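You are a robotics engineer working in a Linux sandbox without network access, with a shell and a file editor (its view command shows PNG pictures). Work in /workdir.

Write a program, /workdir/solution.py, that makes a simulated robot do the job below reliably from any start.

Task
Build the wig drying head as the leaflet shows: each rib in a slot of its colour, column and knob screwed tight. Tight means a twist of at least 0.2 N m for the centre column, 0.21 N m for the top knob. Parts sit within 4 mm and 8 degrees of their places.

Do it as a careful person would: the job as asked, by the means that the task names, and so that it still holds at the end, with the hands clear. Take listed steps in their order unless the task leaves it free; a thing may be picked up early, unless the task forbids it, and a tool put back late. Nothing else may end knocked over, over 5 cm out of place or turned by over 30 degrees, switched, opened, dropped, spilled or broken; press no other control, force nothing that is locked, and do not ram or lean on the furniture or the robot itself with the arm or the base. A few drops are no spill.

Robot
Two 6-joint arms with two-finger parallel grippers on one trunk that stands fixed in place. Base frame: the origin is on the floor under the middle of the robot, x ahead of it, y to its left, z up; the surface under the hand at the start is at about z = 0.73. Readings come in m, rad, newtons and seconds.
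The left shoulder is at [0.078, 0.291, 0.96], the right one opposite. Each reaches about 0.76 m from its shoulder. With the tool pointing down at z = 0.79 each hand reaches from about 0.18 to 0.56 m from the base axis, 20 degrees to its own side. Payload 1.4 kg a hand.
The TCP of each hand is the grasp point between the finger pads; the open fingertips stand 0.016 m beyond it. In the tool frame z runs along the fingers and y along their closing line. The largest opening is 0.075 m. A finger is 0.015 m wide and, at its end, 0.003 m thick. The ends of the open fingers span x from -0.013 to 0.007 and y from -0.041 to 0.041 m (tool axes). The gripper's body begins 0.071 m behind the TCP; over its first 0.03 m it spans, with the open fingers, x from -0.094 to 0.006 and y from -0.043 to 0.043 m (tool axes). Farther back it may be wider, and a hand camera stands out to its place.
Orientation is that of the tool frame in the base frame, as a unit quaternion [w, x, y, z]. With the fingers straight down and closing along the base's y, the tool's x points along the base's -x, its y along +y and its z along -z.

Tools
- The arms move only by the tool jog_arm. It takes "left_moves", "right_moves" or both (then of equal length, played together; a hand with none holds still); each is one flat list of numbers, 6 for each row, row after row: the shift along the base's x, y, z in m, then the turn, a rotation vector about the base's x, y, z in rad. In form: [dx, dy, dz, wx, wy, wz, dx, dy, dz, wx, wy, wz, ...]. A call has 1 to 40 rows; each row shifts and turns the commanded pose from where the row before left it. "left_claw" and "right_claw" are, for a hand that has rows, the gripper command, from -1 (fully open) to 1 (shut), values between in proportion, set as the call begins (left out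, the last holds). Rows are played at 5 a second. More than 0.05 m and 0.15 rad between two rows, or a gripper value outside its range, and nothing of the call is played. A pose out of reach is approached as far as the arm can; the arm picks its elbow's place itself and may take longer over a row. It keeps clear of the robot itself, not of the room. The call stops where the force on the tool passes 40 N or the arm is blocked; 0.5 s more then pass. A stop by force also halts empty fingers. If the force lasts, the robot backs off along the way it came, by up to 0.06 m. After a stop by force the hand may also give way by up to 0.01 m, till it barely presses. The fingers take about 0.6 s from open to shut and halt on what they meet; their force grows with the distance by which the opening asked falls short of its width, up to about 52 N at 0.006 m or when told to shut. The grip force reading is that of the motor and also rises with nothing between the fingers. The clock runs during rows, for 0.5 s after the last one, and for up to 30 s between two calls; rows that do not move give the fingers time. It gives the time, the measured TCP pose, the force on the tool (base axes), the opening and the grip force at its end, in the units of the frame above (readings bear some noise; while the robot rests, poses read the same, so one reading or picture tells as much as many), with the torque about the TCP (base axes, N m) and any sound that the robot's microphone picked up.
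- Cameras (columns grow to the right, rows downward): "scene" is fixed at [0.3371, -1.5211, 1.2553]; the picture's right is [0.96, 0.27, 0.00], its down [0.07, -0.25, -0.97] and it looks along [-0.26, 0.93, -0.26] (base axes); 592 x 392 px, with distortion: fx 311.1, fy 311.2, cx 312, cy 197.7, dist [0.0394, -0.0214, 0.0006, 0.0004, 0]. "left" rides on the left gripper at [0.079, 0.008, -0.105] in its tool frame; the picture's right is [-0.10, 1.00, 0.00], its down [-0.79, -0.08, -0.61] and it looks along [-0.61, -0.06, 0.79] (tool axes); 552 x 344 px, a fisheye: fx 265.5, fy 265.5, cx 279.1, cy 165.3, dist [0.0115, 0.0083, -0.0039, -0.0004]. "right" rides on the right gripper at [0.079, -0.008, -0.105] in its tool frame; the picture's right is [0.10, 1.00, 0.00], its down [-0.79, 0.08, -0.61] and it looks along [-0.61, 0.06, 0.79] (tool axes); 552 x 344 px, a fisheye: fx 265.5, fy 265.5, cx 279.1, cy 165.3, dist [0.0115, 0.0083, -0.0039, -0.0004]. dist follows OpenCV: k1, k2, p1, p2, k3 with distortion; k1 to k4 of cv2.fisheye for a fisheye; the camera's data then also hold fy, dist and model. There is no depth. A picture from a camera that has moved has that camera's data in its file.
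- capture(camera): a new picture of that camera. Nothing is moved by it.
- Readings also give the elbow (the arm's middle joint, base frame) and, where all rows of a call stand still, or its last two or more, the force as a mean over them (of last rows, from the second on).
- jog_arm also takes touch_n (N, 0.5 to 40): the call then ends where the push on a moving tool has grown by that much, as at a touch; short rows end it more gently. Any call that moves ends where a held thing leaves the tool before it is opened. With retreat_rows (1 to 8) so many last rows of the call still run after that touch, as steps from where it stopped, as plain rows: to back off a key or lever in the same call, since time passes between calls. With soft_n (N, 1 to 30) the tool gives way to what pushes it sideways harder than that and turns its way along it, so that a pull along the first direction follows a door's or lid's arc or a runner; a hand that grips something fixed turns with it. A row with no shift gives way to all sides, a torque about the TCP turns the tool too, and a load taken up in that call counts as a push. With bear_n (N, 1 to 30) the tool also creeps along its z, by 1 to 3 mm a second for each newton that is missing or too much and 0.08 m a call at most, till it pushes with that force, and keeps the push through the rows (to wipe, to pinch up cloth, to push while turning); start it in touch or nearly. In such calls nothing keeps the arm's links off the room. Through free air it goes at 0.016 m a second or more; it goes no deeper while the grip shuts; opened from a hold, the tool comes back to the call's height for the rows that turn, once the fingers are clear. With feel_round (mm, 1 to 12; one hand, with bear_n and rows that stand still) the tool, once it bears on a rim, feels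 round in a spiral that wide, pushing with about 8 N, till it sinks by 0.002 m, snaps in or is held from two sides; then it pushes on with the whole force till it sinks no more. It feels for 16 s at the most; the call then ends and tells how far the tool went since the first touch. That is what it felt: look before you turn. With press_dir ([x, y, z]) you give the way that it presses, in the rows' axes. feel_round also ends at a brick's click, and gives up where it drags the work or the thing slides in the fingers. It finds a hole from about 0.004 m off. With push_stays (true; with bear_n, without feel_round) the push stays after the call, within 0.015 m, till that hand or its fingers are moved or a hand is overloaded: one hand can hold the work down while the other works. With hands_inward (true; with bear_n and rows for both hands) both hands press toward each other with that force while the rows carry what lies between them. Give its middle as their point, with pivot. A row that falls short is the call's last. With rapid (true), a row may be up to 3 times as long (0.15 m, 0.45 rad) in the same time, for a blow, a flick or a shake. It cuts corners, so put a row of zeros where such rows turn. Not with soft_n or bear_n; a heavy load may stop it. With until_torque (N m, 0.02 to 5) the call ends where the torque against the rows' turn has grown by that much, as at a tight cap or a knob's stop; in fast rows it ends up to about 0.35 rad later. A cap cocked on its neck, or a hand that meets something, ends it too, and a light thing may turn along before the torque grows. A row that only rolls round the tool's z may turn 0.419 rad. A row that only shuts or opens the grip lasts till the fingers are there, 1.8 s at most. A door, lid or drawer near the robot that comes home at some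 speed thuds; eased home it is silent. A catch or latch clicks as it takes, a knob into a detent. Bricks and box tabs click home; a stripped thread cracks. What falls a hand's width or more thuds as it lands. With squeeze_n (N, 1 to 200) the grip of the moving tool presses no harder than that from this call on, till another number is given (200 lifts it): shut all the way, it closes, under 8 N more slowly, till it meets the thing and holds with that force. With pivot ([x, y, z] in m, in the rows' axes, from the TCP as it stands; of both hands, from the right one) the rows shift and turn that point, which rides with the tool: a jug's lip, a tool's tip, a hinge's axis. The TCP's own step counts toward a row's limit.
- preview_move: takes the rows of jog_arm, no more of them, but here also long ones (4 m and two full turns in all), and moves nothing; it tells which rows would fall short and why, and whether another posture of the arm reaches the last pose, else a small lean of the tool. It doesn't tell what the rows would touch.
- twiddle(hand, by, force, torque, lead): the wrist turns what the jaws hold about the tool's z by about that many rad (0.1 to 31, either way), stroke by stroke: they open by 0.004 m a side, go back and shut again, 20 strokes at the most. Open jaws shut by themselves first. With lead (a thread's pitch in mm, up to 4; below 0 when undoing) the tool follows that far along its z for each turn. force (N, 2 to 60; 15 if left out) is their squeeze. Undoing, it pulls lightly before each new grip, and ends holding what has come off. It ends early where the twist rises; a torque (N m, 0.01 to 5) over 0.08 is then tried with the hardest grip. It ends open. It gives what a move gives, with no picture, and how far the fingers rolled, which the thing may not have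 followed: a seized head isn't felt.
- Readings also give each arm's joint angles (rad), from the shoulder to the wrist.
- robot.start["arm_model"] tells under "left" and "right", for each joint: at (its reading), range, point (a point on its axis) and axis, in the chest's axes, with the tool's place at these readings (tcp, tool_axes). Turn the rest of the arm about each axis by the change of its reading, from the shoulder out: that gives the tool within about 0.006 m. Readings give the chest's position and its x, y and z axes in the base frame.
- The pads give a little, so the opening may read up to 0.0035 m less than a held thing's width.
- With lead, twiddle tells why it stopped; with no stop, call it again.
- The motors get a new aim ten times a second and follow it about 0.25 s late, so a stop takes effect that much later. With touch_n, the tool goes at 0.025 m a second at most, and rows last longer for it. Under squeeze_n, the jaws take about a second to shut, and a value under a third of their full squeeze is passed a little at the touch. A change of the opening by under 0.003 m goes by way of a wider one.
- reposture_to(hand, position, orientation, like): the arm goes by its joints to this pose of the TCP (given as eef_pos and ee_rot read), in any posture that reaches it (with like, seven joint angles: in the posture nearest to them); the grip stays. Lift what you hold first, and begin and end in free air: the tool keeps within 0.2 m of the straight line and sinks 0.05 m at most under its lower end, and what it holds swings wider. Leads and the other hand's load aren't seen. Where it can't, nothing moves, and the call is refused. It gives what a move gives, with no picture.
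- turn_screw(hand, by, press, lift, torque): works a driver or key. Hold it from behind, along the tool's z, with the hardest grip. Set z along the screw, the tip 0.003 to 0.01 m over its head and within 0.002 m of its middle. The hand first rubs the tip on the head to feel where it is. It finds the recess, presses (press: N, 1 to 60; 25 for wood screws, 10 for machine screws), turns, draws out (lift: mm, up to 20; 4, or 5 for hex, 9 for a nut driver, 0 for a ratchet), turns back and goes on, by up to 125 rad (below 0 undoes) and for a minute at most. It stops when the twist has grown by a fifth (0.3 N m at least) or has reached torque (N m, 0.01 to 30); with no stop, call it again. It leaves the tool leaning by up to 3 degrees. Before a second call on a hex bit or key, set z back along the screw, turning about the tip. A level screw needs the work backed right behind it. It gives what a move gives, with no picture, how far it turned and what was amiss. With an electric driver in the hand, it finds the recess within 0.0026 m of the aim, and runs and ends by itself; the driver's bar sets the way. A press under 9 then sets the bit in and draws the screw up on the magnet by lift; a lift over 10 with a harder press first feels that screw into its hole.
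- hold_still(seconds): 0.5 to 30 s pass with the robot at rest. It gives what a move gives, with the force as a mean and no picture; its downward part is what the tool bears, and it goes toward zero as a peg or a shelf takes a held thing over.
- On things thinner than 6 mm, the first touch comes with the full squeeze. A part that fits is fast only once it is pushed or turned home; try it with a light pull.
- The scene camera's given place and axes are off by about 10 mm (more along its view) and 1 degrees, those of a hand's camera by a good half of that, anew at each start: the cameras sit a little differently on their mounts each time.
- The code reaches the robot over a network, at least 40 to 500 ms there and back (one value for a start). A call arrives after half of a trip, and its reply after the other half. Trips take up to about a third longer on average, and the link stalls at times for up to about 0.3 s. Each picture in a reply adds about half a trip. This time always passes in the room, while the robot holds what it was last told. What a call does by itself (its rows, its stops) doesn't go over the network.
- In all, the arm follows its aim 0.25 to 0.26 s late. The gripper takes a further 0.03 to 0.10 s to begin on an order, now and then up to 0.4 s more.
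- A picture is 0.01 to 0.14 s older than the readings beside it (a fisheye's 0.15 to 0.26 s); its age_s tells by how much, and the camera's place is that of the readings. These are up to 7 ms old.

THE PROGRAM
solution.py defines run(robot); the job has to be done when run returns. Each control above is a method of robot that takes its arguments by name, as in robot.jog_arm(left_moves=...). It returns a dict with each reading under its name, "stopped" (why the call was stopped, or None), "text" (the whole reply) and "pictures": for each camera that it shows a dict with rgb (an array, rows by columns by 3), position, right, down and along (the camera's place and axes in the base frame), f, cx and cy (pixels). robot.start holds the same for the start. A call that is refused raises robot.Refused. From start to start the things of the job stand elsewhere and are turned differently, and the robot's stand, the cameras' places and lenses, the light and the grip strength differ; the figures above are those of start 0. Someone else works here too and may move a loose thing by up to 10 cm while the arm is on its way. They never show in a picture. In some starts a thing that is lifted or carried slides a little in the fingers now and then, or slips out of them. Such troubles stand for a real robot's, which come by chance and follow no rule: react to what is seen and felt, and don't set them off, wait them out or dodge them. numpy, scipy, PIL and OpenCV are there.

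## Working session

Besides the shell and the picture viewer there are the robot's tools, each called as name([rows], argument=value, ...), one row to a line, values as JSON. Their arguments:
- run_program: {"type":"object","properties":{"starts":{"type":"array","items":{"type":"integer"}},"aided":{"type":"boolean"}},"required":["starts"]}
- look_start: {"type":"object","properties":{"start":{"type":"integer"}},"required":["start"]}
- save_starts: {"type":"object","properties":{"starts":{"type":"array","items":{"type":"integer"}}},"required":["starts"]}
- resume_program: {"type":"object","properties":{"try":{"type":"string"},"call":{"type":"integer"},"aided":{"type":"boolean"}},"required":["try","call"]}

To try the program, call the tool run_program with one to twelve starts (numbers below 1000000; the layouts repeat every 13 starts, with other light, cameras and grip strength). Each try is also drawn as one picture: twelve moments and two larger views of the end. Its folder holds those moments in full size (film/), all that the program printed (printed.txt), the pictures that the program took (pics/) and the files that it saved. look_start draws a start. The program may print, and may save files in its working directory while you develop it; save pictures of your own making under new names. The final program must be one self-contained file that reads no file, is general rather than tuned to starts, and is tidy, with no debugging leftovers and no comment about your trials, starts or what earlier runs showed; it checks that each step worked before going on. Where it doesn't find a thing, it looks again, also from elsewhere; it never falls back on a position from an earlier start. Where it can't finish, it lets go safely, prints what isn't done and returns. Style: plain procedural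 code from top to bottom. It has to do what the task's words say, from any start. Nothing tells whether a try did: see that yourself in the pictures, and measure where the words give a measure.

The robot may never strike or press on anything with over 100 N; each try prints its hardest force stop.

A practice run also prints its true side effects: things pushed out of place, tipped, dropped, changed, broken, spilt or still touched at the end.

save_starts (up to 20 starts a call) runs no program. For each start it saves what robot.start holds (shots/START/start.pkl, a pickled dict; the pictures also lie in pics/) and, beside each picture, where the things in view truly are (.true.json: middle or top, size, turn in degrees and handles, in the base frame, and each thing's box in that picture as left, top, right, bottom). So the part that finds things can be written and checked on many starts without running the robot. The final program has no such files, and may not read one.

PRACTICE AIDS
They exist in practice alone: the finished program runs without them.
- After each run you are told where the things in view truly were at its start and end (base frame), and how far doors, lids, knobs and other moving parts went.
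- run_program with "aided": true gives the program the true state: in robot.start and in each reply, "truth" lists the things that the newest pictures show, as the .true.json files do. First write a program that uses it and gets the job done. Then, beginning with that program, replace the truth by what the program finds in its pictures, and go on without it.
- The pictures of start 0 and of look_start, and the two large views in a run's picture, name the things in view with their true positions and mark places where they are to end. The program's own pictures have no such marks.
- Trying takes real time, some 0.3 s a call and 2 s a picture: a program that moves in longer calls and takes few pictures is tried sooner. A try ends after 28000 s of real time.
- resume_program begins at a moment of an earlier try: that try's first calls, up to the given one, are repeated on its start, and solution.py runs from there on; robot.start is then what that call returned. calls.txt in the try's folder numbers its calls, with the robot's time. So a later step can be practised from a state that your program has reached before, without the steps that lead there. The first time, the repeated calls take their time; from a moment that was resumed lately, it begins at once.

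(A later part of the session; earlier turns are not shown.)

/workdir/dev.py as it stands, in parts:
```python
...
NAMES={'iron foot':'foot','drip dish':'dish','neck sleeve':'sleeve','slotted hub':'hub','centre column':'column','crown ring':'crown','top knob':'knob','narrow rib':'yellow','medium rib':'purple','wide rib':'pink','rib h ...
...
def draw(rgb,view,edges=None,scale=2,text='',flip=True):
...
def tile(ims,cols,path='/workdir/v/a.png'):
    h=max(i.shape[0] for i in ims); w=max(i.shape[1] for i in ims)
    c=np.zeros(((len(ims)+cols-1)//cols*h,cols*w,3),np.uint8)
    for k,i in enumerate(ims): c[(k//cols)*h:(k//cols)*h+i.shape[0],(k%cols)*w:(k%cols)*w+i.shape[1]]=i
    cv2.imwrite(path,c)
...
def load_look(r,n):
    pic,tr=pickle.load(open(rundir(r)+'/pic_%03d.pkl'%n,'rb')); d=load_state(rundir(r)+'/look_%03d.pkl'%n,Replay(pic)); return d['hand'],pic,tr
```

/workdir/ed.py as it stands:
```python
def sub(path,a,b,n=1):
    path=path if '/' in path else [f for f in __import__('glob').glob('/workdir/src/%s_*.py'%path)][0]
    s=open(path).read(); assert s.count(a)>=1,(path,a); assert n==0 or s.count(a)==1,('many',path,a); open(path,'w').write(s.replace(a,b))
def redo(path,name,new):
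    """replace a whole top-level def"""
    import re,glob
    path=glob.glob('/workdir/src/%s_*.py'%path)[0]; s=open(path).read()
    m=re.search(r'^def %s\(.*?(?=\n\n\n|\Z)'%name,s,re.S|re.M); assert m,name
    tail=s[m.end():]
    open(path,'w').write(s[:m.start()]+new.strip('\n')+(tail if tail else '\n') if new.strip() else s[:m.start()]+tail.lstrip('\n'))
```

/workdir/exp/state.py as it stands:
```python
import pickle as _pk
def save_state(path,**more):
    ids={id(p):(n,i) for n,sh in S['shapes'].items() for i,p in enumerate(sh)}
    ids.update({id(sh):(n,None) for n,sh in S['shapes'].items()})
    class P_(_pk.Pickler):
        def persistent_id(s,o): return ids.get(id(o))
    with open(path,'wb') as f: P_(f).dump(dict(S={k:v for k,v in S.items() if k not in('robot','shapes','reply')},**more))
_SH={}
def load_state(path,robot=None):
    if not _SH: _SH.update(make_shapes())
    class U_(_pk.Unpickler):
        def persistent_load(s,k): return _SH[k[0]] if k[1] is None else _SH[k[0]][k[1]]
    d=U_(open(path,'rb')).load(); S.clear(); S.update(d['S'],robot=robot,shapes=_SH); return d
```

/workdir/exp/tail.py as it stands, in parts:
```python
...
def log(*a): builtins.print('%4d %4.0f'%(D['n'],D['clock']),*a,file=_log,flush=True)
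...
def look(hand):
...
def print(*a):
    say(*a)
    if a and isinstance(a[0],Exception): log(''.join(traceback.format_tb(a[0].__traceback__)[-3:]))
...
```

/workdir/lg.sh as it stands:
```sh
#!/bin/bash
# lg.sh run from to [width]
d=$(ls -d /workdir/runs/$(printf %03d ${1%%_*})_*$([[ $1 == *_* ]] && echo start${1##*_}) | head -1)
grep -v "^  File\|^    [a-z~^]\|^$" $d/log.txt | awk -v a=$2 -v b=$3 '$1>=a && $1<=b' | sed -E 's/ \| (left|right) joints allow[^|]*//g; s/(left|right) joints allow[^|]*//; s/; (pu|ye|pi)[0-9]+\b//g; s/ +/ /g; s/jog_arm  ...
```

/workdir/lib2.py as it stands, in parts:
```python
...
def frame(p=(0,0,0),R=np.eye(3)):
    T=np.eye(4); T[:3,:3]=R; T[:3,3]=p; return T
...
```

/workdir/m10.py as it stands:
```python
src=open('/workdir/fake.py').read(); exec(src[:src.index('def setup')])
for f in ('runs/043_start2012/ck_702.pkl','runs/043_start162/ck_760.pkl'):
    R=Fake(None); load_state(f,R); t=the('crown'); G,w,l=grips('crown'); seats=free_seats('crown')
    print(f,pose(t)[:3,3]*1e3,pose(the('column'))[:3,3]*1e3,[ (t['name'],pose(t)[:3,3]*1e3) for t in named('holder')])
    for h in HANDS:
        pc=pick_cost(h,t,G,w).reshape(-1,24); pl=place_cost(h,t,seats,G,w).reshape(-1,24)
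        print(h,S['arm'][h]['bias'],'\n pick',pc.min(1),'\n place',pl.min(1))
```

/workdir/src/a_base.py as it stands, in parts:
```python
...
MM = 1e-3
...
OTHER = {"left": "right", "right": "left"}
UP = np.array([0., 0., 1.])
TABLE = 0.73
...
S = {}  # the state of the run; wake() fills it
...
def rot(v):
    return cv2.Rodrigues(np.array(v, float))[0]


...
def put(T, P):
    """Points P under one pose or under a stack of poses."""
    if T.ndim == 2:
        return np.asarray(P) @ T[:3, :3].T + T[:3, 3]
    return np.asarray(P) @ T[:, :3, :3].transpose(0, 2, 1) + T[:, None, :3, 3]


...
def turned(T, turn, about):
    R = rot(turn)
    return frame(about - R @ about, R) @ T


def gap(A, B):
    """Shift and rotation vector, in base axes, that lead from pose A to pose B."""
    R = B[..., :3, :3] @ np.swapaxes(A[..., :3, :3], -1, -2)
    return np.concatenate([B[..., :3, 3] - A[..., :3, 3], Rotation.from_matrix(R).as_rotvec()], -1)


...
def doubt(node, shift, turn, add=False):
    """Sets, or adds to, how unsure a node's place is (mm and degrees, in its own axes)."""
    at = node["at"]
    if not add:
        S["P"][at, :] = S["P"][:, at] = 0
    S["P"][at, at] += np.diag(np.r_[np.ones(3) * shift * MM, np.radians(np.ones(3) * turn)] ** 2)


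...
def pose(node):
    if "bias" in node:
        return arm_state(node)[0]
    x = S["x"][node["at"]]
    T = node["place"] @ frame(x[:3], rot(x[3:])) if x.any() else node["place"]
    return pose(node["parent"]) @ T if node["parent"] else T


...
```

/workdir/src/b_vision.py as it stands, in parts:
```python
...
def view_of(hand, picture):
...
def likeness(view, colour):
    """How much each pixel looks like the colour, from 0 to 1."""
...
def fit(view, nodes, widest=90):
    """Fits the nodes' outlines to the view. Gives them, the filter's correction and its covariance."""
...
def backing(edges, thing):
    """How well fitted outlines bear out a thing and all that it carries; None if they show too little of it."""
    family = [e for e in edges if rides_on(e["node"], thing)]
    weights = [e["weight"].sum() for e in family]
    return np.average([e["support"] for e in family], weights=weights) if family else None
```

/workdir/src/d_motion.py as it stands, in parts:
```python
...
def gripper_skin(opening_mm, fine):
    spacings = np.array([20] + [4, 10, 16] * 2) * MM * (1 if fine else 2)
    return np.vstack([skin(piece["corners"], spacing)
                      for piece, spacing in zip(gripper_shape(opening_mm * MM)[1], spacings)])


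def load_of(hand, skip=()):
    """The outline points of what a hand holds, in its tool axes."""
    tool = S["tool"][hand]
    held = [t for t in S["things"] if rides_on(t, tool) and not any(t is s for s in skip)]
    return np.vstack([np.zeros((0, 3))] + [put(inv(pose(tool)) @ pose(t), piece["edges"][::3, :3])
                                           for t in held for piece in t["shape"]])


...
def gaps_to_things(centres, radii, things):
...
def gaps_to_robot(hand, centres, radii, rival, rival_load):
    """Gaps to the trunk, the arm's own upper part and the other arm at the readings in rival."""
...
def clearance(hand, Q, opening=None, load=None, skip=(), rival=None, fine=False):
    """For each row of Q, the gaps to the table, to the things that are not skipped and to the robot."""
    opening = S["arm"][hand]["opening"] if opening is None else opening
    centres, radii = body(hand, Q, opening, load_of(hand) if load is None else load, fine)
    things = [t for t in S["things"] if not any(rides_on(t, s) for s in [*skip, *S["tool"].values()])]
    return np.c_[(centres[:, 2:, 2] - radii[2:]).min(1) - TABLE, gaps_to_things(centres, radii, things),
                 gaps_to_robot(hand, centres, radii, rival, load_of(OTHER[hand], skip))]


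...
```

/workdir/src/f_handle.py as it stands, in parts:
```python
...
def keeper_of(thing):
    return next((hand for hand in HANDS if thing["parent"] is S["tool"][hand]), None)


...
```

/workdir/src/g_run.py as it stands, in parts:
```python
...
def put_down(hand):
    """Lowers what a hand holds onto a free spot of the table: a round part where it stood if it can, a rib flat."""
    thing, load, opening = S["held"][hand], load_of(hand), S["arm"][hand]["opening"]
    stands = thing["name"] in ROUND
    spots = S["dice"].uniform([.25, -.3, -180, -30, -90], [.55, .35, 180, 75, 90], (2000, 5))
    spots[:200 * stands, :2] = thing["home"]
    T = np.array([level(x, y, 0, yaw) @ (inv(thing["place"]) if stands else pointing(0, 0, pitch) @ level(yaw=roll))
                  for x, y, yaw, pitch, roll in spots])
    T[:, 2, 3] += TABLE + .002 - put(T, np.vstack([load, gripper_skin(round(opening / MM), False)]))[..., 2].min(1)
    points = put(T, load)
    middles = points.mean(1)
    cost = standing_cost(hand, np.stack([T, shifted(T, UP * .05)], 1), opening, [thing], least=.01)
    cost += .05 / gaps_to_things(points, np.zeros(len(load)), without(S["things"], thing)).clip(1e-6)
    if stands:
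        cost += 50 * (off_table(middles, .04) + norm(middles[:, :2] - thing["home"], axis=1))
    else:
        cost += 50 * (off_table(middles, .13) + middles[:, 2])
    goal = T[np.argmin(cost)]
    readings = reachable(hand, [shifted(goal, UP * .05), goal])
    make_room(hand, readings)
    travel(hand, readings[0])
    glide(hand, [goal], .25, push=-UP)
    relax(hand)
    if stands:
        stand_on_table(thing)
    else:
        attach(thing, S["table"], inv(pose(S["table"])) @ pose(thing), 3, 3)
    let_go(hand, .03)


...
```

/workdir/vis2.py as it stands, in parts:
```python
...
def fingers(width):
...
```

View /workdir/v/a.png

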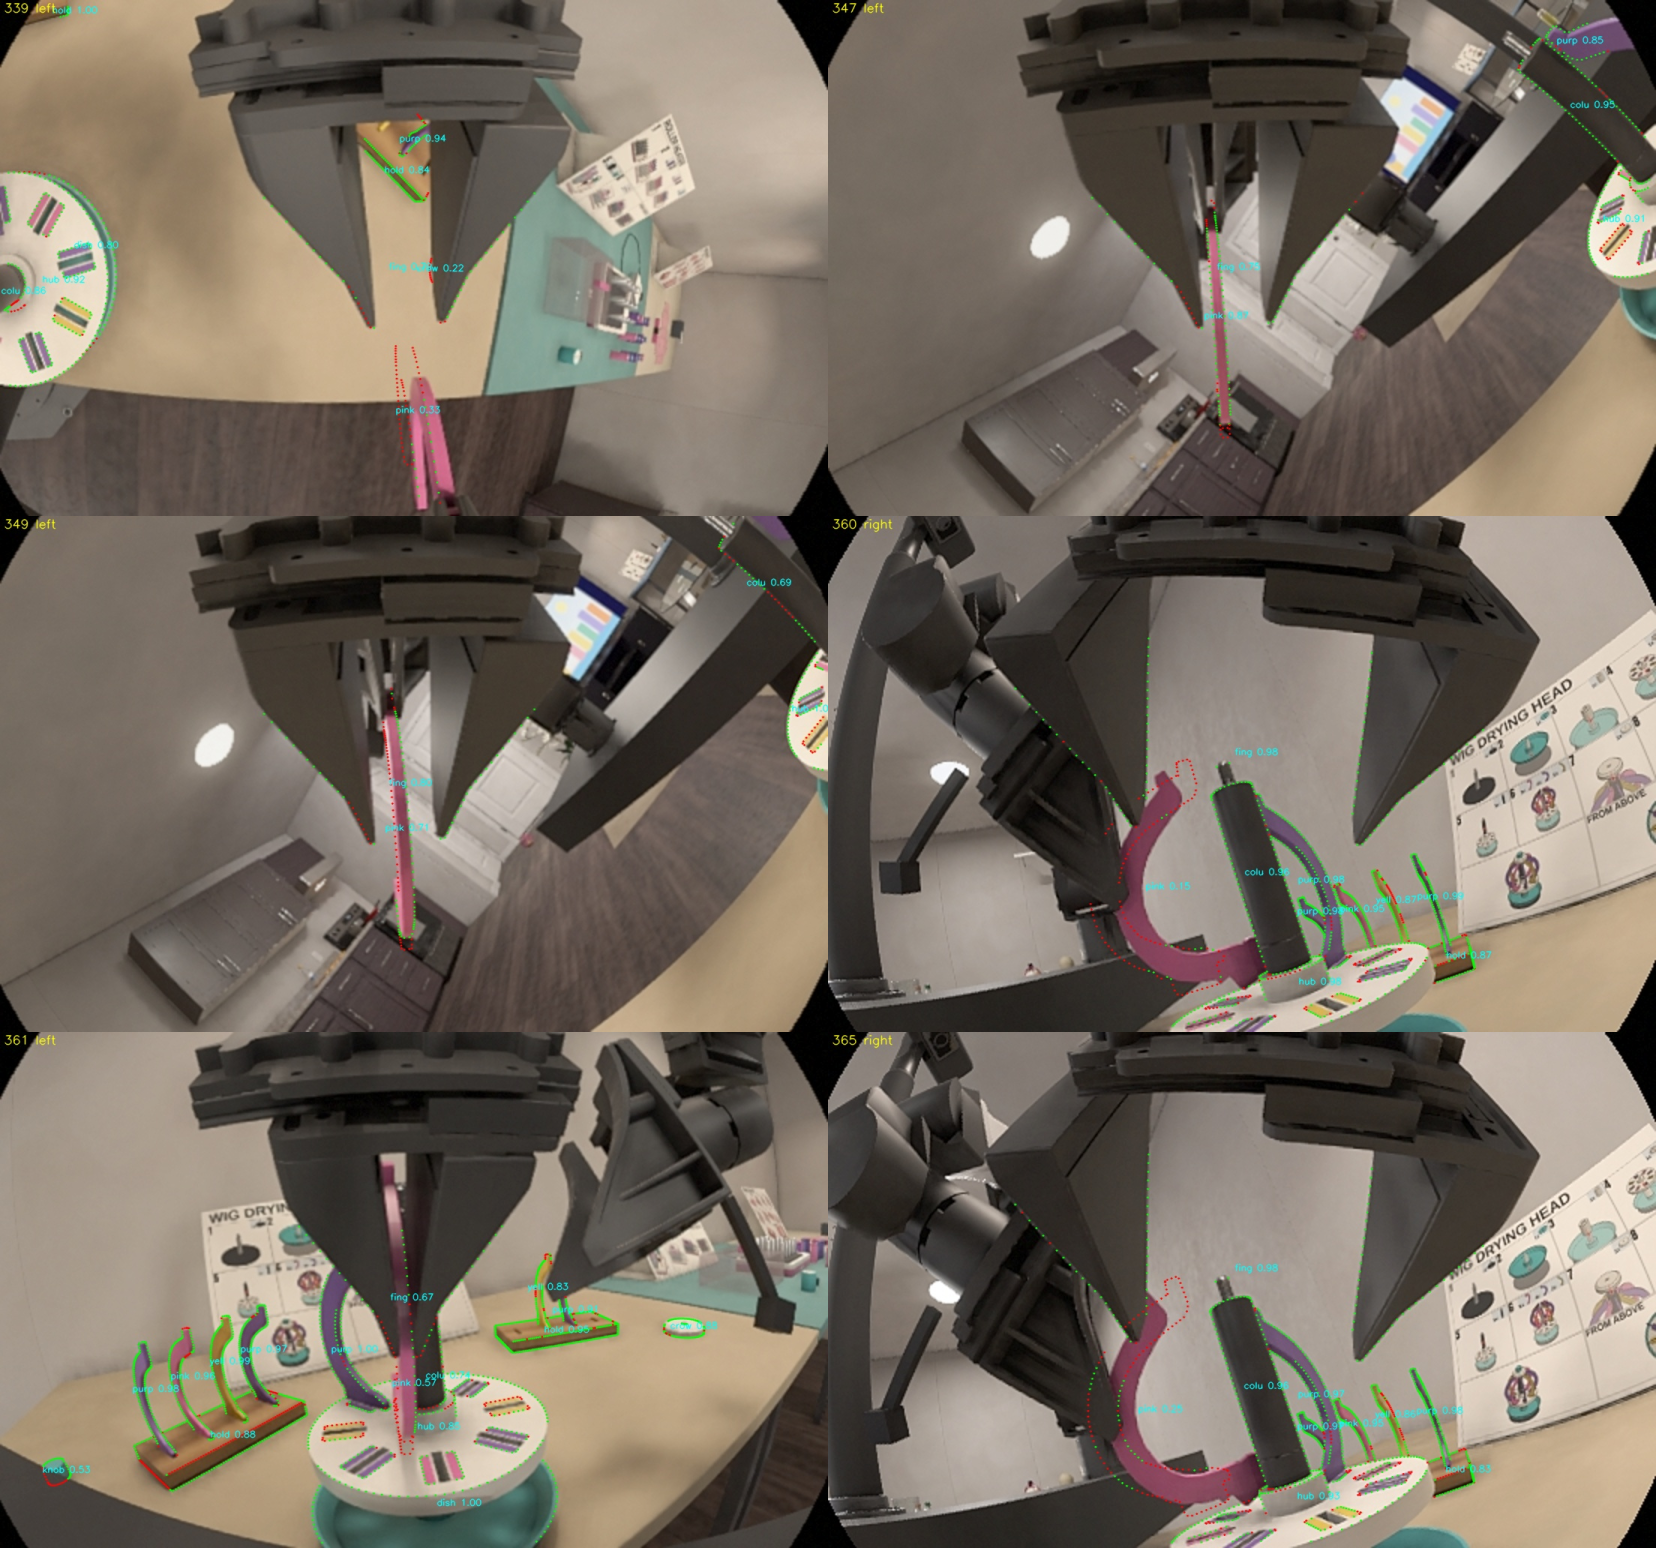

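```bash
cd /workdir && sed -n '/^def match_roughly/,$p' src/b_vision.py; sed -n '/^def backing/,/^def overlaps/p' src/c_find.py; sed -n '/^def look/,/^def off_table/p' src/c_find.py
```

```text
def match_roughly(view, edge, reach):
    """Aims an outline's middle at the shift in the picture at which its colours fill it best."""
    steps = np.linspace(-reach, reach, 2 * int(np.clip(reach / 1.5, 1, 30)) + 1)
    shifts = np.stack(np.meshgrid(steps, steps), -1).reshape(-1, 2)
    score = filling(view, edge, shifts) * (1 - .15 * (shifts ** 2).sum(1) / reach ** 2)
    P = np.tile(edge["P"].sum(0) / max(len(edge["P"]), 1), (2, 1))
    return dict(node=edge["node"], P=P, normal=np.eye(2), weight=np.ones(2), good=1, score=score.max(),
                hit=project(view, put(pose(edge["node"]), P)) + shifts[np.argmax(score)])


def match(view, edge, reach):
    """Aims each point of an outline at the best step in colour along its normal."""
    uv, n = project(view, put(pose(edge["node"]), edge["P"])), edge["normal"]
    steps = np.arange(-reach - 1.5, reach + 1.6, .5)
    at = uv[:, None] + steps[:, None] * n[:, None]
    light = sum(sample(view["light"], at + k * n[:, None, ::-1] * [.7, -.7]) for k in (-1, 0, 1)) / 3
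    jump = norm(light[:, 4:] - light[:, :-4], axis=-1)
    peak = (jump[:, 1:-1] >= jump[:, :-2]) & (jump[:, 1:-1] > jump[:, 2:])
    a, b = light[:, 5:-1], light[:, 1:-5]
    contrast = (norm(a - b, axis=-1) / ((a + b).mean(-1) + .006)) ** 2
    inside, outside = (own_colour(view, edge, at[:, 3:-3] + side * n[:, None]) for side in (-1.8, 1.8))
    change = (inside - outside).clip(0) * ~edge["crease"][:, None]
    good = peak * contrast / (contrast + .058 - .05 * change) * (.1 + .6 * inside + .3 * change)
    i, k = np.arange(len(uv)), np.argmax(good * np.exp(-.5 * (steps[3:-3] / reach) ** 2), 1)
    before, top, after = jump[i, k], jump[i, k + 1], jump[i, k + 2]
    fine = .25 * (before - after) / np.minimum(before - 2 * top + after, -1e-6) * peak[i, k]
    edge["hit"], edge["good"] = uv + (steps[3:-3][k] + fine)[:, None] * n, good[i, k]


def sensitivity(view, edge):
    """An outline's pixels, and how the filter's state moves them along their normals."""
    P = put(pose(edge["node"]), edge["P"])
    uv = project(view, P)
    if "slope" not in edge:
        slope = ((project(view, P[:, None] + np.eye(3) * 1e-5) - uv[:, None]) * edge["normal"][:, None]).sum(2) / 1e-5
        twist = twist_of(edge["node"]) - twist_of(S["camera"][view["hand"]])
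        edge.update(slope=np.c_[slope, cross(P, slope)], twist=twist)
    return uv, edge["slope"], edge["twist"]


def solve(view, edges, spread, robust=True):
    """One Gauss-Newton step of the filter's correction; gives the covariance after it."""
    H, g = np.zeros_like(S["P"]), np.zeros_like(S["x"])
    for edge in edges:
        uv, J, twist = sensitivity(view, edge)
        miss = edge["miss"] = ((uv - edge["hit"]) * edge["normal"]).sum(1)
        w = edge["weight"] * edge["good"] / (1 + robust * (miss / spread) ** 2) ** 2 / spread ** 2
        w /= 1 + edge["weight"].sum() / 60  # errors of the model are shared by neighbouring points
        weighed = J.T * w
        weighed -= np.outer(weighed.sum(1), w) / (w.sum() + 1 / .15 ** 2)  # blur may swell a whole outline
        H += twist.T @ (weighed @ J) @ twist
        g += twist.T @ (weighed @ miss)
    P = np.linalg.solve(np.eye(len(g)) + S["P"] @ H, S["P"])
    S["x"] = P @ (H @ S["x"] - g)
    view["eye"] = pose(S["camera"][view["hand"]])
    return P


def fit(view, nodes, widest=90):
    """Fits the nodes' outlines to the view. Gives them, the filter's correction and its covariance."""
    hand = view["hand"]
    view["eye"] = pose(S["camera"][hand])

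    def outlines():
        solids = obstacles_to_sight()
        load = [(np.eye(4), TRUNK)] + [(pose(t), t["shape"][0]) for t in S["things"] if t is S["held"][hand]]
        found = [outline(view, n, n["shape"], solids) if "shape" in n else
                 outline(view, n, gripper_shape(S["arm"][hand]["opening"])[0], load) for n in nodes]
        return [e for e in found if e["weight"].sum() > 6]

    def unsure(edge):
        _, J, twist = sensitivity(view, edge)
        return np.sqrt(((J @ (twist @ P @ twist.T)) * J).sum(1).mean())

    edges, rough, P = outlines(), [], S["P"]
    for edge in sorted(edges, key=lambda e: ("shape" in e["node"], -e["weight"].sum())):
        if unsure(edge) > 2.2:
            middle = match_roughly(view, edge, min(3.5 * unsure(edge), widest))
            rough += [middle] * int(middle["score"] > .2)
            P = solve(view, rough, 1.5, robust=False)
    edges = outlines() if rough else edges
    wide = [10] * int(max(map(unsure, edges), default=0) > 3)
    for reach in wide + [6, 4, 2.5, 2]:
        if reach == 2.5:
            edges = outlines()
        for edge in edges:
            match(view, edge, reach)
        for _ in range(2):
            P = solve(view, edges, max(.6, .4 * reach - .3))
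    for edge in edges:
        rim = edge["weight"] * edge["rim"] + 1e-9
        edge["support"] = np.average(np.minimum(edge["good"] * 2, 1) * (np.abs(edge["miss"]) < 1.2), weights=rim)
    worth = sum(np.sum(e["weight"] * e["good"] * np.exp(-e["miss"] ** 2)) / np.sqrt(e["weight"].sum()) for e in edges)
    result = dict(edges=edges, x=S["x"], P=P, worth=worth, view=view)
    S["x"] = 0 * S["x"]
    view["eye"] = pose(S["camera"][hand])
    return result


def leak(view, edge):
    """How much of a thing's colour shows just outside its fitted outline, where there should be none."""
    heights = edge["hit"] @ edge["normal"].T
    outermost = edge["rim"] & (np.diag(heights) > heights.max(0) - 3)
    return own_colour(view, edge, edge["hit"] + 5 * edge["normal"])[outermost].sum() / max(outermost.sum(), 1)


def foresee(hand, nodes):
    """The filter's covariance as it would be after a look at the nodes."""
    view, solids = blind_view(hand), obstacles_to_sight()
    edges = [outline(view, node, node["shape"], solids) for node in nodes]
    for edge in edges:
        edge.update(hit=project(view, put(pose(edge["node"]), edge["P"])), good=.7)
    return solve(view, [e for e in edges if e["weight"].sum() > 6], .6)


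def accept(result):
    """Takes a fit over into the nodes, and notes in them how well the view bore them out."""
    for node in S["nodes"]:
        x = result["x"][node["at"]]
        if "bias" in node:
            node["bias"] = node["bias"] + x
        else:
            node["place"] = node["place"] @ frame(x[:3], rot(x[3:]))
    for edge in result["edges"]:
        edge["node"]["support"] = edge["support"]
    S["P"] = (result["P"] + result["P"].T) / 2
    result["view"]["eye"] = pose(S["camera"][result["view"]["hand"]])


def find_fingers(view):
    """Learns from the fingers how a hand's camera sits on its mount, starting from several distances to them."""
    camera, fits = S["camera"][view["hand"]], []
    doubt(camera, 8, .5)
    for depth in np.linspace(-.021, .021, 7):
        camera["place"] = camera["told"] @ level(z=depth)
        fits.append((fit(view, [camera["parent"]]), camera["place"]))
    result, camera["place"] = max(fits, key=lambda option: option[0]["worth"])
    accept(result)
    camera["found"] = camera["parent"]["support"] > .65


def believe(view):
    """Corrects the filter by a view; where things fit badly, tries again with more doubt about them."""
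    tool = S["tool"][view["hand"]]
    for thing in S["things"]:
        thing["support"] = None
    result = fit(view, [tool] + S["things"])
    poor = [e["node"] for e in result["edges"]
            if e["support"] < .55 and e["weight"].sum() > 25 and "shape" in e["node"]]
    if poor:
        sure = S["P"].copy()
        doubt(tool, 3, .6, add=True)
        for thing in poor:
            doubt(thing, *thing["play"], add=True)
        again = fit(view, [tool] + S["things"])
        if again["worth"] > result["worth"] + .8:
            result = again
        else:
            S["P"] = sure
    for edge in result["edges"]:
        edge["node"]["support"] = edge["support"]
    unseen = [e for e in result["edges"] if e["support"] <= .3]
    if unseen:
        result = fit(view, [e["node"] for e in result["edges"] if e["support"] > .3])
    accept(result)
    return result["edges"] + unseen


def backing(edges, thing):
    """How well fitted outlines bear out a thing and all that it carries; None if they show too little of it."""
    family = [e for e in edges if rides_on(e["node"], thing)]
    weights = [e["weight"].sum() for e in family]
    return np.average([e["support"] for e in family], weights=weights) if family else None
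def look(hand):
    """Takes a picture, corrects the filter by it and keeps count of the things on the table."""
    view = view_of(hand, S["robot"].capture(camera=hand)["pictures"][hand])
    if not S["camera"][hand]["found"] and S["arm"][hand]["opening"] > .07:
        find_fingers(view)
    loose = [t for t in S["things"] if t["parent"] is S["table"]]
    for thing in loose:
        doubt(thing, [.15, .15, 0], [0, 0, .1], add=True)
    view["edges"] = believe(view)
    eye = view["eye"][:3, 3]
    for thing in loose:
        worth = backing(view["edges"], thing)
        if worth is None or norm(pose(thing)[:3, 3] - eye) > .55 or in_sight(view, thing) < .6:
            continue
        new = len(thing["proof"]) < 2
        worth -= new * sum(leak(view, edge) for edge in view["edges"] if edge["node"] is thing)
        if worth < (.45 if new else .25):
            lose(thing)
        elif worth > .5 and new and norm(eye - thing["proof"][0]) > .06:
            thing["proof"].append(eye)
            thing["known"] = True
    discover(view)
    for hub in named("hub"):
        if (hub["support"] or 0) > .5 and not hub["seated"]:
            turn_by_marks(view, hub, 8)
    clear = shows(view, CHART, obstacles_to_sight()) & (unit(eye - CHART)[:, 2] > .4)
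    S["table_votes"] = S["table_votes"] + clear * (sample(likeness(view, "table"), project(view, CHART)) - .3)
    return view


def off_table(spots, radius):
```

```bash
cd /workdir && python3 - <<'E'
from ed import *
sub('b','''def believe(view):''','''def follow_slip(view, thing, result):
    """Tries a held part that fits badly at other angles in the fingers. Gives the fit that is to be believed."""
    sure, options = S["P"].copy(), [(result["worth"] + .8, thing["place"], result)]
    doubt(thing, 8, 6, add=True)
    for angle in np.radians(np.arange(-36, 37, 12)):
        thing["place"] = turned(options[0][1], [0, angle, 0], UP * .009)
        again = fit(view, [edge["node"] for edge in result["edges"]])
        if (backing(again["edges"], thing) or 0) > .65:
            options.append((again["worth"] - abs(angle), thing["place"], again))
    _, thing["place"], best = max(options, key=lambda option: option[0])
    if best is result:
        S["P"] = sure
    return best


def believe(view):''')
sub('b','''            S["P"] = sure
    for edge in result["edges"]:
        edge["node"]["support"] = edge["support"]
    unseen''','''            S["P"] = sure
    for thing in poor:
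        if thing["parent"].get("name") == "fingers" and (backing(result["edges"], thing) or 1) < .5:
            result = follow_slip(view, thing, result)
    for edge in result["edges"]:
        edge["node"]["support"] = edge["support"]
    unseen''')
sub('d','''    return np.c_[(centres[:, 2:, 2] - radii[2:]).min(1) - TABLE, gaps_to_things(centres, radii, things),
                 gaps_to_robot(hand, centres, radii, rival, load_of(OTHER[hand], skip))]''','''    return np.c_[(centres[:, 2:, 2] - radii[2:]).min(1) - pose(S["table"])[2, 3],
                 gaps_to_things(centres, radii, things),
                 gaps_to_robot(hand, centres, radii, rival, load_of(OTHER[hand], skip))]''')
sub('g','''    T[:, 2, 3] += TABLE + .002 - put(T, np.vstack([load, gripper_skin(round(opening / MM), False)]))[..., 2].min(1)
''','''    lowest = put(T, np.vstack([load, gripper_skin(round(opening / MM), False)]))[..., 2].min(1)
    T[:, 2, 3] += pose(S["table"])[2, 3] + .002 - lowest
''')
E
cat > m11.py <<'E'
exec(open('/workdir/dev.py').read())
import re
_fs=follow_slip
def follow_slip(view,thing,result):
    a=pose(thing); r=_fs(view,thing,result); x=r['x'][thing['at']]; b=pose(thing)@frame(x[:3],rot(x[3:]))
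    tl=[u['tilt'] for u in TR if NAMES.get(u['name'])==thing['name'] and norm(u['centre']-a[:3,3])<.11]
    print(RUN,N,thing['name'],'own' if keeper_of(thing)==view['hand'] else 'other','w %.0f %.2f -> %.2f'%(sum(e['weight'].sum() for e in result['edges'] if e['node'] is thing),backing(result['edges'],thing),backing(r['edges'],thing)),*([] if r is result else ['TAKEN',gap(a,b)*[1e3,1e3,1e3,57,57,57],'tilt %.0f -> %.0f'%(np.degrees(np.arccos(a[2,2])),np.degrees(np.arccos(b[2,2]))),tl]),flush=True)
    return r
for d in sorted(glob.glob('runs/04[03]_*'))[int(sys.argv[1])::2]:
    RUN=d[6:8]+'_'+d.split('start')[1]; held=None
    for l in open(d+'/log.txt'):
        m=re.search(r'> (mount|hand_over) \w+ (\w+)',l)
        if m: held=m.group(2)
        if '> check_seat' in l or '> put_down' in l: held=None
        if held and ' look ' in l:
            s=[int(v) for v in re.findall(held[:4]+r' (\d+)',l)]
            if s and min(s)<50:
                N=int(l.split()[0]); hand,pic,TR=load_look(RUN,N)
                for c in S['camera'].values(): c.setdefault('found',True)
                look(hand)
E
python3 m10.py | grep -A1 "^right" | grep pick; python3 m11.py 0 > v/o1.txt 2>&1 & python3 m11.py 1 > v/o2.txt 2>&1; wait; cat v/o1.txt v/o2.txt | grep -c .;  cat v/o1.txt v/o2.txt | grep "TAKEN\|rror"; cat v/o1.txt v/o2.txt | grep -v TAKEN | awk '{print $3,$4}' | sort | uniq -c; cat v/o1.txt v/o2.txt | grep -v TAKEN | grep other | head -30
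```

```text
 pick [ inf  inf  inf  inf  inf  inf  inf  inf 1.07 0.96 0.93 0.92 0.94  inf  inf  inf] 
 pick [inf inf inf inf inf inf inf inf inf inf inf inf inf inf inf inf] 
25
40_146 461 purple own w 50 0.46 -> 0.79 TAKEN [ 2.11 -2.6  -1.79 -0.56  0.16 -0.34] tilt 1 -> 1 [0, 0, 0, 0]
43_162 339 pink other w 43 0.33 -> 0.75 TAKEN [-28.96 -27.33  19.31 -15.51   9.62 -17.04] tilt 46 -> 61 [55]
43_162 360 pink other w 83 0.15 -> 0.98 TAKEN [ 30.45  13.74  -2.3    7.81 -20.37  -1.91] tilt 3 -> 22 [23]
43_162 365 pink other w 100 0.25 -> 0.97 TAKEN [ 29.2   12.35  -0.36   8.44 -20.53  -2.34] tilt 10 -> 29 [29]
43_162 373 pink other w 90 0.20 -> 0.97 TAKEN [ 30.73  14.72   6.84  10.19 -28.56   2.52] tilt 5 -> 35 [35]
43_162 378 pink other w 78 0.16 -> 0.76 TAKEN [ 39.78  13.04  20.6   12.06 -39.29  -1.84] tilt 2 -> 42 [44]
43_162 380 pink other w 80 0.16 -> 0.80 TAKEN [ 39.6   13.78  20.75  12.64 -39.24  -2.94] tilt 2 -> 42 [44]
40_145 479 purple own w 69 0.19 -> 0.72 TAKEN [ 1.55 -1.46 -1.21 -0.81 -1.02 -1.05] tilt 0 -> 1 [1, 0, 0, 0]
40_151 303 purple other w 31 0.31 -> 0.71 TAKEN [ 9.38 -5.14  2.45 -3.45 -5.84  1.  ] tilt 1 -> 6 [4]
40_151 305 purple other w 31 0.33 -> 0.73 TAKEN [10.01 -4.39  3.76 -4.49 -6.67 -0.24] tilt 2 -> 7 [6]
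40_151 308 purple other w 36 0.38 -> 0.76 TAKEN [10.7  -5.4   5.33 -6.19 -8.01 -2.23] tilt 2 -> 8 [7]
40_151 312 purple other w 64 0.20 -> 0.71 TAKEN [  8.35  -2.05   2.24  -2.63 -12.16  -2.99] tilt 7 -> 19 [19]
      1 crown own
      3 pink other
      1 pink own
      1 purple own
      6 sleeve other
      1 yellow other
40_146 87 sleeve other w 44 0.41 -> 0.41
43_160 366 yellow other w 42 0.45 -> 0.45
43_162 382 pink other w 77 0.19 -> 0.19
43_162 384 pink other w 73 0.17 -> 0.17
43_162 390 pink other w 89 0.30 -> 0.30
40_141 103 sleeve other w 38 0.40 -> 0.40
40_141 106 sleeve other w 38 0.47 -> 0.47
40_147 85 sleeve other w 44 0.47 -> 0.47
40_149 87 sleeve other w 37 0.48 -> 0.48
43_167 113 sleeve other w 45 0.44 -> 0.44
```

```bash
cd /workdir && for d in runs/04[03]_*; do echo -n "${d#runs/} "; grep -o "colu [0-9]* e\[[^]]*\]" $d/log.txt | tail -1; done | tr -s ' ' | paste - - - -; ./lg.sh 43_162 0 36 260 | grep look | tr -s ' '; ./lg.sh 43_162 721 760 400 | grep -v "File\|\^\|^ *raise\|^   " | sed -E 's/; (hold|knob|slee|colu|hub|purp|pink|yell|dish|foot) [0-9]+( e\[[^]]*\])?//g' | tr -s ' ' | cut -c1-130
```

```text
040_start140 colu 97 e[-3 0 1]	040_start141 colu 69 e[ 4 -4 -0]	040_start142 colu 79 e[0 3 1]	040_start143 colu 97 e[-2 -1 2]
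040_start144 colu 90 e[-1 6 1]	040_start145 colu 94 e[-5 0 3]	040_start146 colu 86 e[-3 1 0]	040_start147 colu 74 e[-9 -3 2]
040_start148 colu 100 e[-5 -7 2]	040_start149 colu 82 e[14 14 1]	040_start150 colu 85 e[-3 -0 2]	040_start151 colu 82 e[-11 -10 2]
043_start160 colu 78 e[-8 -3 2]	043_start161 colu 89 e[-5 -6 2]	043_start162 colu 85 e[15 15 -0]	043_start164 colu 86 e[-10 -10 3]
043_start165 colu 78 e[ 0 -1 1]	043_start167 colu 93 e[ 4 -3 -0]	043_start2009 colu 79 e[-4 -1 1]	043_start2012 colu 90 e[-3 0 -1]
 5 4 look l fing 90 | missing hub holder column crown sleeve
 8 8 look l fing 94; foot 85 e[-3 3 0]; dish 98 e[-4 -0 -0]; hold 73 e[-5 1 -0]; knob 90 e[-9 -1 -0] | missing hub holder column crown
 11 11 look r fing 95; foot 99 e[4 2 0]; dish 81 e[ 1 -2 0]; hold 95 e[-2 1 0]; knob 100 e[-6 -3 0]; slee 78 e[-3 -4 0] | missing holder
 14 15 look r fing 97; foot 97 e[13 12 0]; hold 99 e[3 9 0]; hub 82 e[22 13 0]; colu 97 e[31 17 0]; crow 90 e[30 23 1]
 14 15 > look_at left
 17 17 look l fing 93; foot 81 e[12 13 0]; dish 69 e[7 4 0]; hold 80 e[ 2 10 0]; knob 94 e[-5 3 -0]; slee 80 e[-0 2 0]; hub 81 e[22 15 0]; colu 71 e[31 19 0]; crow 50 e[30 25 1]; hold 36
 17 17 > look_at right
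 20 20 look r fing 100; foot 100 e[14 18 0]; hold 95 e[ 4 15 0]; crow 90 e[32 29 1]; hold 91
 20 20 > look_at left
 23 23 look l fing 84; foot 98 e[12 21 0]; dish 100 e[ 6 11 0]; hub 89 e[22 22 0]; colu 83 e[31 27 0]; crow 84 e[31 34 1]; hold 95
 23 23 > look_at right
 26 26 look r fing 93; foot 99 e[11 21 0]; dish 69 e[ 5 11 -0]; hold 79 e[ 0 18 -0]; knob 100 e[-8 11 -0]; slee 78 e[-3 9 0]; hold 96
 31 34 look l fing 77; dish 98 e[ 8 10 1]; hold 90 e[ 3 16 1]
 33 36 look l fing 58; dish 97 e[ 8 10 1]; hold 87 e[ 3 16 1]
 721 1098 r 3 [ 681.2 -325.6 735.8] F [ 8.4 -1.3 -2.9] op 64.7 
 721 1098 > mount right crown
 721 1098 FORCED cramp crown
 721 1098 > take_stock
 721 1098 > ease
 721 1098 > put_down right
 723 1101 r 2 [ 684.3 -324.3 769.7] F [-1.7 -0.5 -2.4] op 64.7 
 724 1103 r 8 [ 684.5 -326. 722.5] F [-7.1 1.6 1.8] op 64.7 
 725 1104 r 1 [ 684.5 -324.8 722.7] F [ 0.5 -0.8 -0.2] op 64.7 
 726 1105 r 1 [ 684.7 -325.3 722.9] F [-2.6 0.9 1. ] op 75.1 
 727 1106 r 3 [ 654.4 -324. 737.5] F [ 4.8 -0.3 -2.5] op 75.1 
 727 1106 > install crown
 727 1106 > pick right crown
 729 1109 r 8 [ 654.8 -310.8 758.1] F [-4.9 -1.8 2.2] op 75.1 
 730 1109 look r fing 94; crow 89 e[34 38 -0]
 731 1110 r 2 [ 671.6 -312. 738.5] F [-4.6 0.8 0.8] op 75.1 
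 732 1110 > lose crown
 732 1110 look r fing 96; crow 9 e[35 38 -0] | missing crown
 733 1112 r 3 [ 645.2 -295.3 762.7] F [ 4.9 0.5 -3. ] op 75.1 
 733 1112 > lose crown
 733 1112 the crown is not where it was
 733 1112 > take_stock
 733 1112 > look_at right
 735 1114 r 6 [ 510. -271.2 927.1] F [ 3.3 0.4 -0.1] op 75.1 
 736 1114 look r fing 99
 736 1114 > look_at right
 738 1116 r 4 [ 511.9 -393.9 972.4] F [-5.8 1.9 -2.8] op 75.1 
 739 1116 look r fing 100; crow 94 e[34 38 -0]
 739 1116 > install crown
 739 1116 > pick right crown
 741 1120 r 7 [ 655.6 -338.6 767.4] F [ 2.5 -1.3 0.3] op 75.1 
 742 1120 look r fing 97; crow 93 e[34 38 -0]
 743 1121 r 3 [ 670.2 -330.8 748. ] F [-4.6 0.8 1.5] op 75.1 
 744 1121 look r fing 97; crow 41 e[26 36 -0]
 745 1123 r 2 [ 677.7 -328.9 727.6] F [ 3.3 -0.8 0. ] op 75.1 
 746 1124 r 1 [ 675.3 -328.5 726.5] F [0.1 0. 3.9] op 75.0 
 747 1124 r 1 [ 677.1 -328.7 726.2] F [-6.1 0.5 3.9] op 75.0 
 748 1126 r 1 [ 674.9 -323.6 726.3] F [-3.1 -0.2 3.8] op 0.1 
 749 1127 r 1 [ 678.7 -333.2 727. ] F [-1.5 -1.4 4.1] op 74.7 
 750 1128 r 4 [ 644.5 -346.2 741. ] F [ 2.9 0.4 -2.7] op 74.8 
 750 1128 the fingers did not close on the crown
 750 1128 > take_stock
 750 1128 > install crown
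 750 1128 > pick right crown
 752 1131 r 5 [ 627.6 -324.4 735.3] F [ 5.4 -0.8 -1.7] op 74.8 
 753 1131 > lose crown
 753 1131 look r fing 96; crow 6 e[34 42 -0]
 754 1133 r 2 [ 605. -322.4 745.3] F [ 7.1 -0.9 -2.2] op 74.8 
 754 1133 > lose crown
 754 1133 the crown is not where it was
 754 1133 > take_stock
 754 1133 > look_at right
 756 1135 r 6 [ 513.5 -365.3 919.9] F [ 2.6 -0.3 0. ] op 74.8 
 757 1135 look r fing 99
 757 1135 > look_at right
 759 1137 r 5 [ 525.7 -238.8 942.9] F [-5.4 -1.5 -2.4] op 74.8 
 760 1137 look r fing 97; crow 94 e[35 41 -0]
 760 1137 > install crown
 760 1137 no way to take the crown to its place
 760 1137 > take_stock
 760 1137 > ease
 760 1137 > install crown
 760 1137 no way to take the crown to its place
 760 1137 > take_stock
 760 1137 > ease
 760 1137 > install crown
 760 1137 no way to take the crown to its place
 760 1137 > take_stock
 760 1137 > ease
 760 1137 > install crown
 760 1137 no way to take the crown to its place
 760 1137 > take_stock
 760 1137 > ease
 760 1137 > install crown
 760 1137 no way to take the crown to its place
 760 1137 > take_stock
 760 1137 > ease
 760 1137 > install crown
 760 1137 no way to take the crown to its place
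 760 1137 > take_stock
 760 1137 > ease
 760 1137 Traceback (most recent call last):
 760 1137 Traceback (most recent call last):
```

```bash
cd /workdir && grep -l "crown is not where\|close on the crown" runs/0[3-4]*/printed.txt; cat > m12.py <<'E'
exec(open('/workdir/dev.py').read())
ims=[]
for n in (732,744,753):
    hand,pic,TR=load_look('43_162',n); v=view_of(hand,pic); a=draw(pic['rgb'],v,None,1,'%d before'%n)
    L=np.dstack([likeness(v,'white'),likeness(v,'white'),likeness(v,'table')])[::-1,::-1]
    e=believe(v); ims+=[np.ascontiguousarray(pic['rgb'][::-1,::-1,::-1]),draw(pic['rgb'],v,e,1,'after'),(L*255).clip(0,255).astype(np.uint8)]
tile(ims,3)
E
python3 m12.py; sed -n 1,95p src/b_vision.py; sed -n '/^def own_colour/,/^def match_roughly/p' src/b_vision.py
```

```text
runs/033_start115/printed.txt
runs/035_start130/printed.txt
runs/040_start141/printed.txt
runs/043_start162/printed.txt

# ---------------------------------------------------------------- pictures

# log(red / green) and log(blue / green) against the table's colour, and their spread
CHROMA = {"teal": (-.85, .2, .4), "purple": (.22, .68, .24), "pink": (.62, .53, .24), "yellow": (.1, -.7, .3),
          "wood": (.18, -.19, .12), "white": (-.05, .15, .13), "black": (-.07, .19, .2)}


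def blind_view(hand):
    """A hand camera's view as the filter expects it, without a picture."""
    return dict(S["lens"][hand], eye=pose(S["camera"][hand]))


def view_of(hand, picture):
    soft = cv2.GaussianBlur((picture["rgb"].astype(np.float32) / 255) ** 2.2, (0, 0), .6)
    view = dict(blind_view(hand), light=soft)
    if hand not in S["table_colour"]:
        spots = np.array([(x, y, TABLE) for x in np.arange(.3, .62, .01) for y in np.arange(-.15, .3, .01)])
        spots = spots[shows(view, spots, obstacles_to_sight())]
        S["table_colour"][hand] = np.median(sample(soft, project(view, spots)), 0) ** (1 / 2.2) + .01
    view["tint"] = np.log((soft ** (1 / 2.2) + .01) / S["table_colour"][hand])
    return view


def bend(view, angle):
    return np.polyval(list(view["k"][::-1]) + [1], angle * angle)


def project(view, P):
    X = (P - view["eye"][:3, 3]) @ view["eye"][:3, :3]
    r = np.hypot(X[..., 0], X[..., 1]) + 1e-12
    angle = np.arctan2(r, X[..., 2])
    return X[..., :2] * (angle * bend(view, np.minimum(angle, 1.3)) / r)[..., None] * view["f"] + view["centre"]


def rays(view, uv):
    m = (uv - view["centre"]) / view["f"]
    angle = bent = norm(m, axis=-1) + 1e-12
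    for _ in range(6):
        angle = bent / bend(view, angle)
    return np.c_[m * (np.sin(angle) / bent)[:, None], np.cos(angle)] @ view["eye"][:3, :3].T


def in_picture(view, uv):
    return ((uv > 3) & (uv < view["size"] - 4)).all(-1) & (norm((uv - view["centre"]) / view["f"], axis=-1) < 1.08)


def sample(image, uv):
    n = uv.size // 2
    m = np.zeros((n // 500 + 1, 500, 2), np.float32)
    m.reshape(-1, 2)[:n] = uv.reshape(-1, 2)
    values = cv2.remap(image, m, None, cv2.INTER_LINEAR, borderMode=cv2.BORDER_REPLICATE)
    return values.reshape((-1,) + image.shape[2:])[:n].reshape(uv.shape[:-1] + image.shape[2:])


def likeness(view, colour):
    """How much each pixel looks like the colour, from 0 to 1."""
    if colour not in view:
        tint = view["tint"]
        bright = np.exp(tint.mean(2))
        red, blue = tint[..., 0] - tint[..., 1], tint[..., 2] - tint[..., 1]
        if colour == "any":
            like = np.ones_like(bright)
        elif colour == "table":
            like = np.exp(-np.hypot(red / .12, blue / .075) ** 4) * np.clip((bright - .25) / .15, 0, 1)
        else:
            if colour == "white":  # it may lie in a shadow, and is then as much darker as the table round it
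                table = likeness(view, "table")
                bright /= ((cv2.blur(bright * table, (61, 61)) + .02) / (cv2.blur(table, (61, 61)) + .02)).clip(.5, 1)
            off = np.hypot(red - CHROMA[colour][0], blue - CHROMA[colour][1]) / CHROMA[colour][2]
            lit = {"black": (.75 - bright) / .25, "white": (bright - .42) / .12}.get(colour, (bright - .08) / .12)
            like = np.exp(-(off / 1.5) ** 4) * np.clip(lit, 0, 1) * (1 - likeness(view, "table"))
        view[colour] = like.astype(np.float32)
    return view[colour]


TRUNK = hull([(x, y, z) for x in (-60, 165) for y in (-430, 430) for z in (795, 850)])


def obstacles_to_sight(things=None):
    solids = [(np.eye(4), TRUNK)]
    for hand in HANDS:
        T = pose(S["tool"][hand])
        solids += [(T, p) for p in gripper_shape(S["arm"][hand]["opening"])[1]]
    for thing in S["things"] if things is None else things:
        solids += [(pose(thing), p) for p in thing["shape"] if "planes" in p]
    return solids


def shows(view, P, solids):
    """Which points lie in the picture with nothing in front of them."""
    eye = view["eye"][:3, 3]
    seen = in_picture(view, project(view, P))
    middles = np.array([put(T, piece["middle"]) for T, piece in solids]) - eye
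    radii = np.array([piece["radius"] for _, piece in solids])
def own_colour(view, edge, uv):
    """The likeness of pixels uv (one row for each edge point) to the colour of that point."""
    like = np.zeros(uv.shape[:-1])
    for colour in set(edge["colour"]):
        k = edge["colour"] == colour
        like[k] = sample(likeness(view, colour), uv[k])
    return like


def filling(view, edge, shifts):
    """For shifts of an outline in the picture: how much more its colours show inside it than outside."""
    k = np.flatnonzero(edge["rim"])[::1 + edge["rim"].sum() // 120]
    uv = project(view, put(pose(edge["node"]), edge["P"][k]))
    score = np.zeros(len(shifts))
    for depth in (-3.5, -1.2, 1.2, 3.5) if len(k) else ():
        at = (uv + depth * edge["normal"][k])[:, None] + shifts
        score -= np.sign(depth) * own_colour(view, dict(colour=edge["colour"][k]), at).mean(0) / 2
    return score


def match_roughly(view, edge, reach):
```

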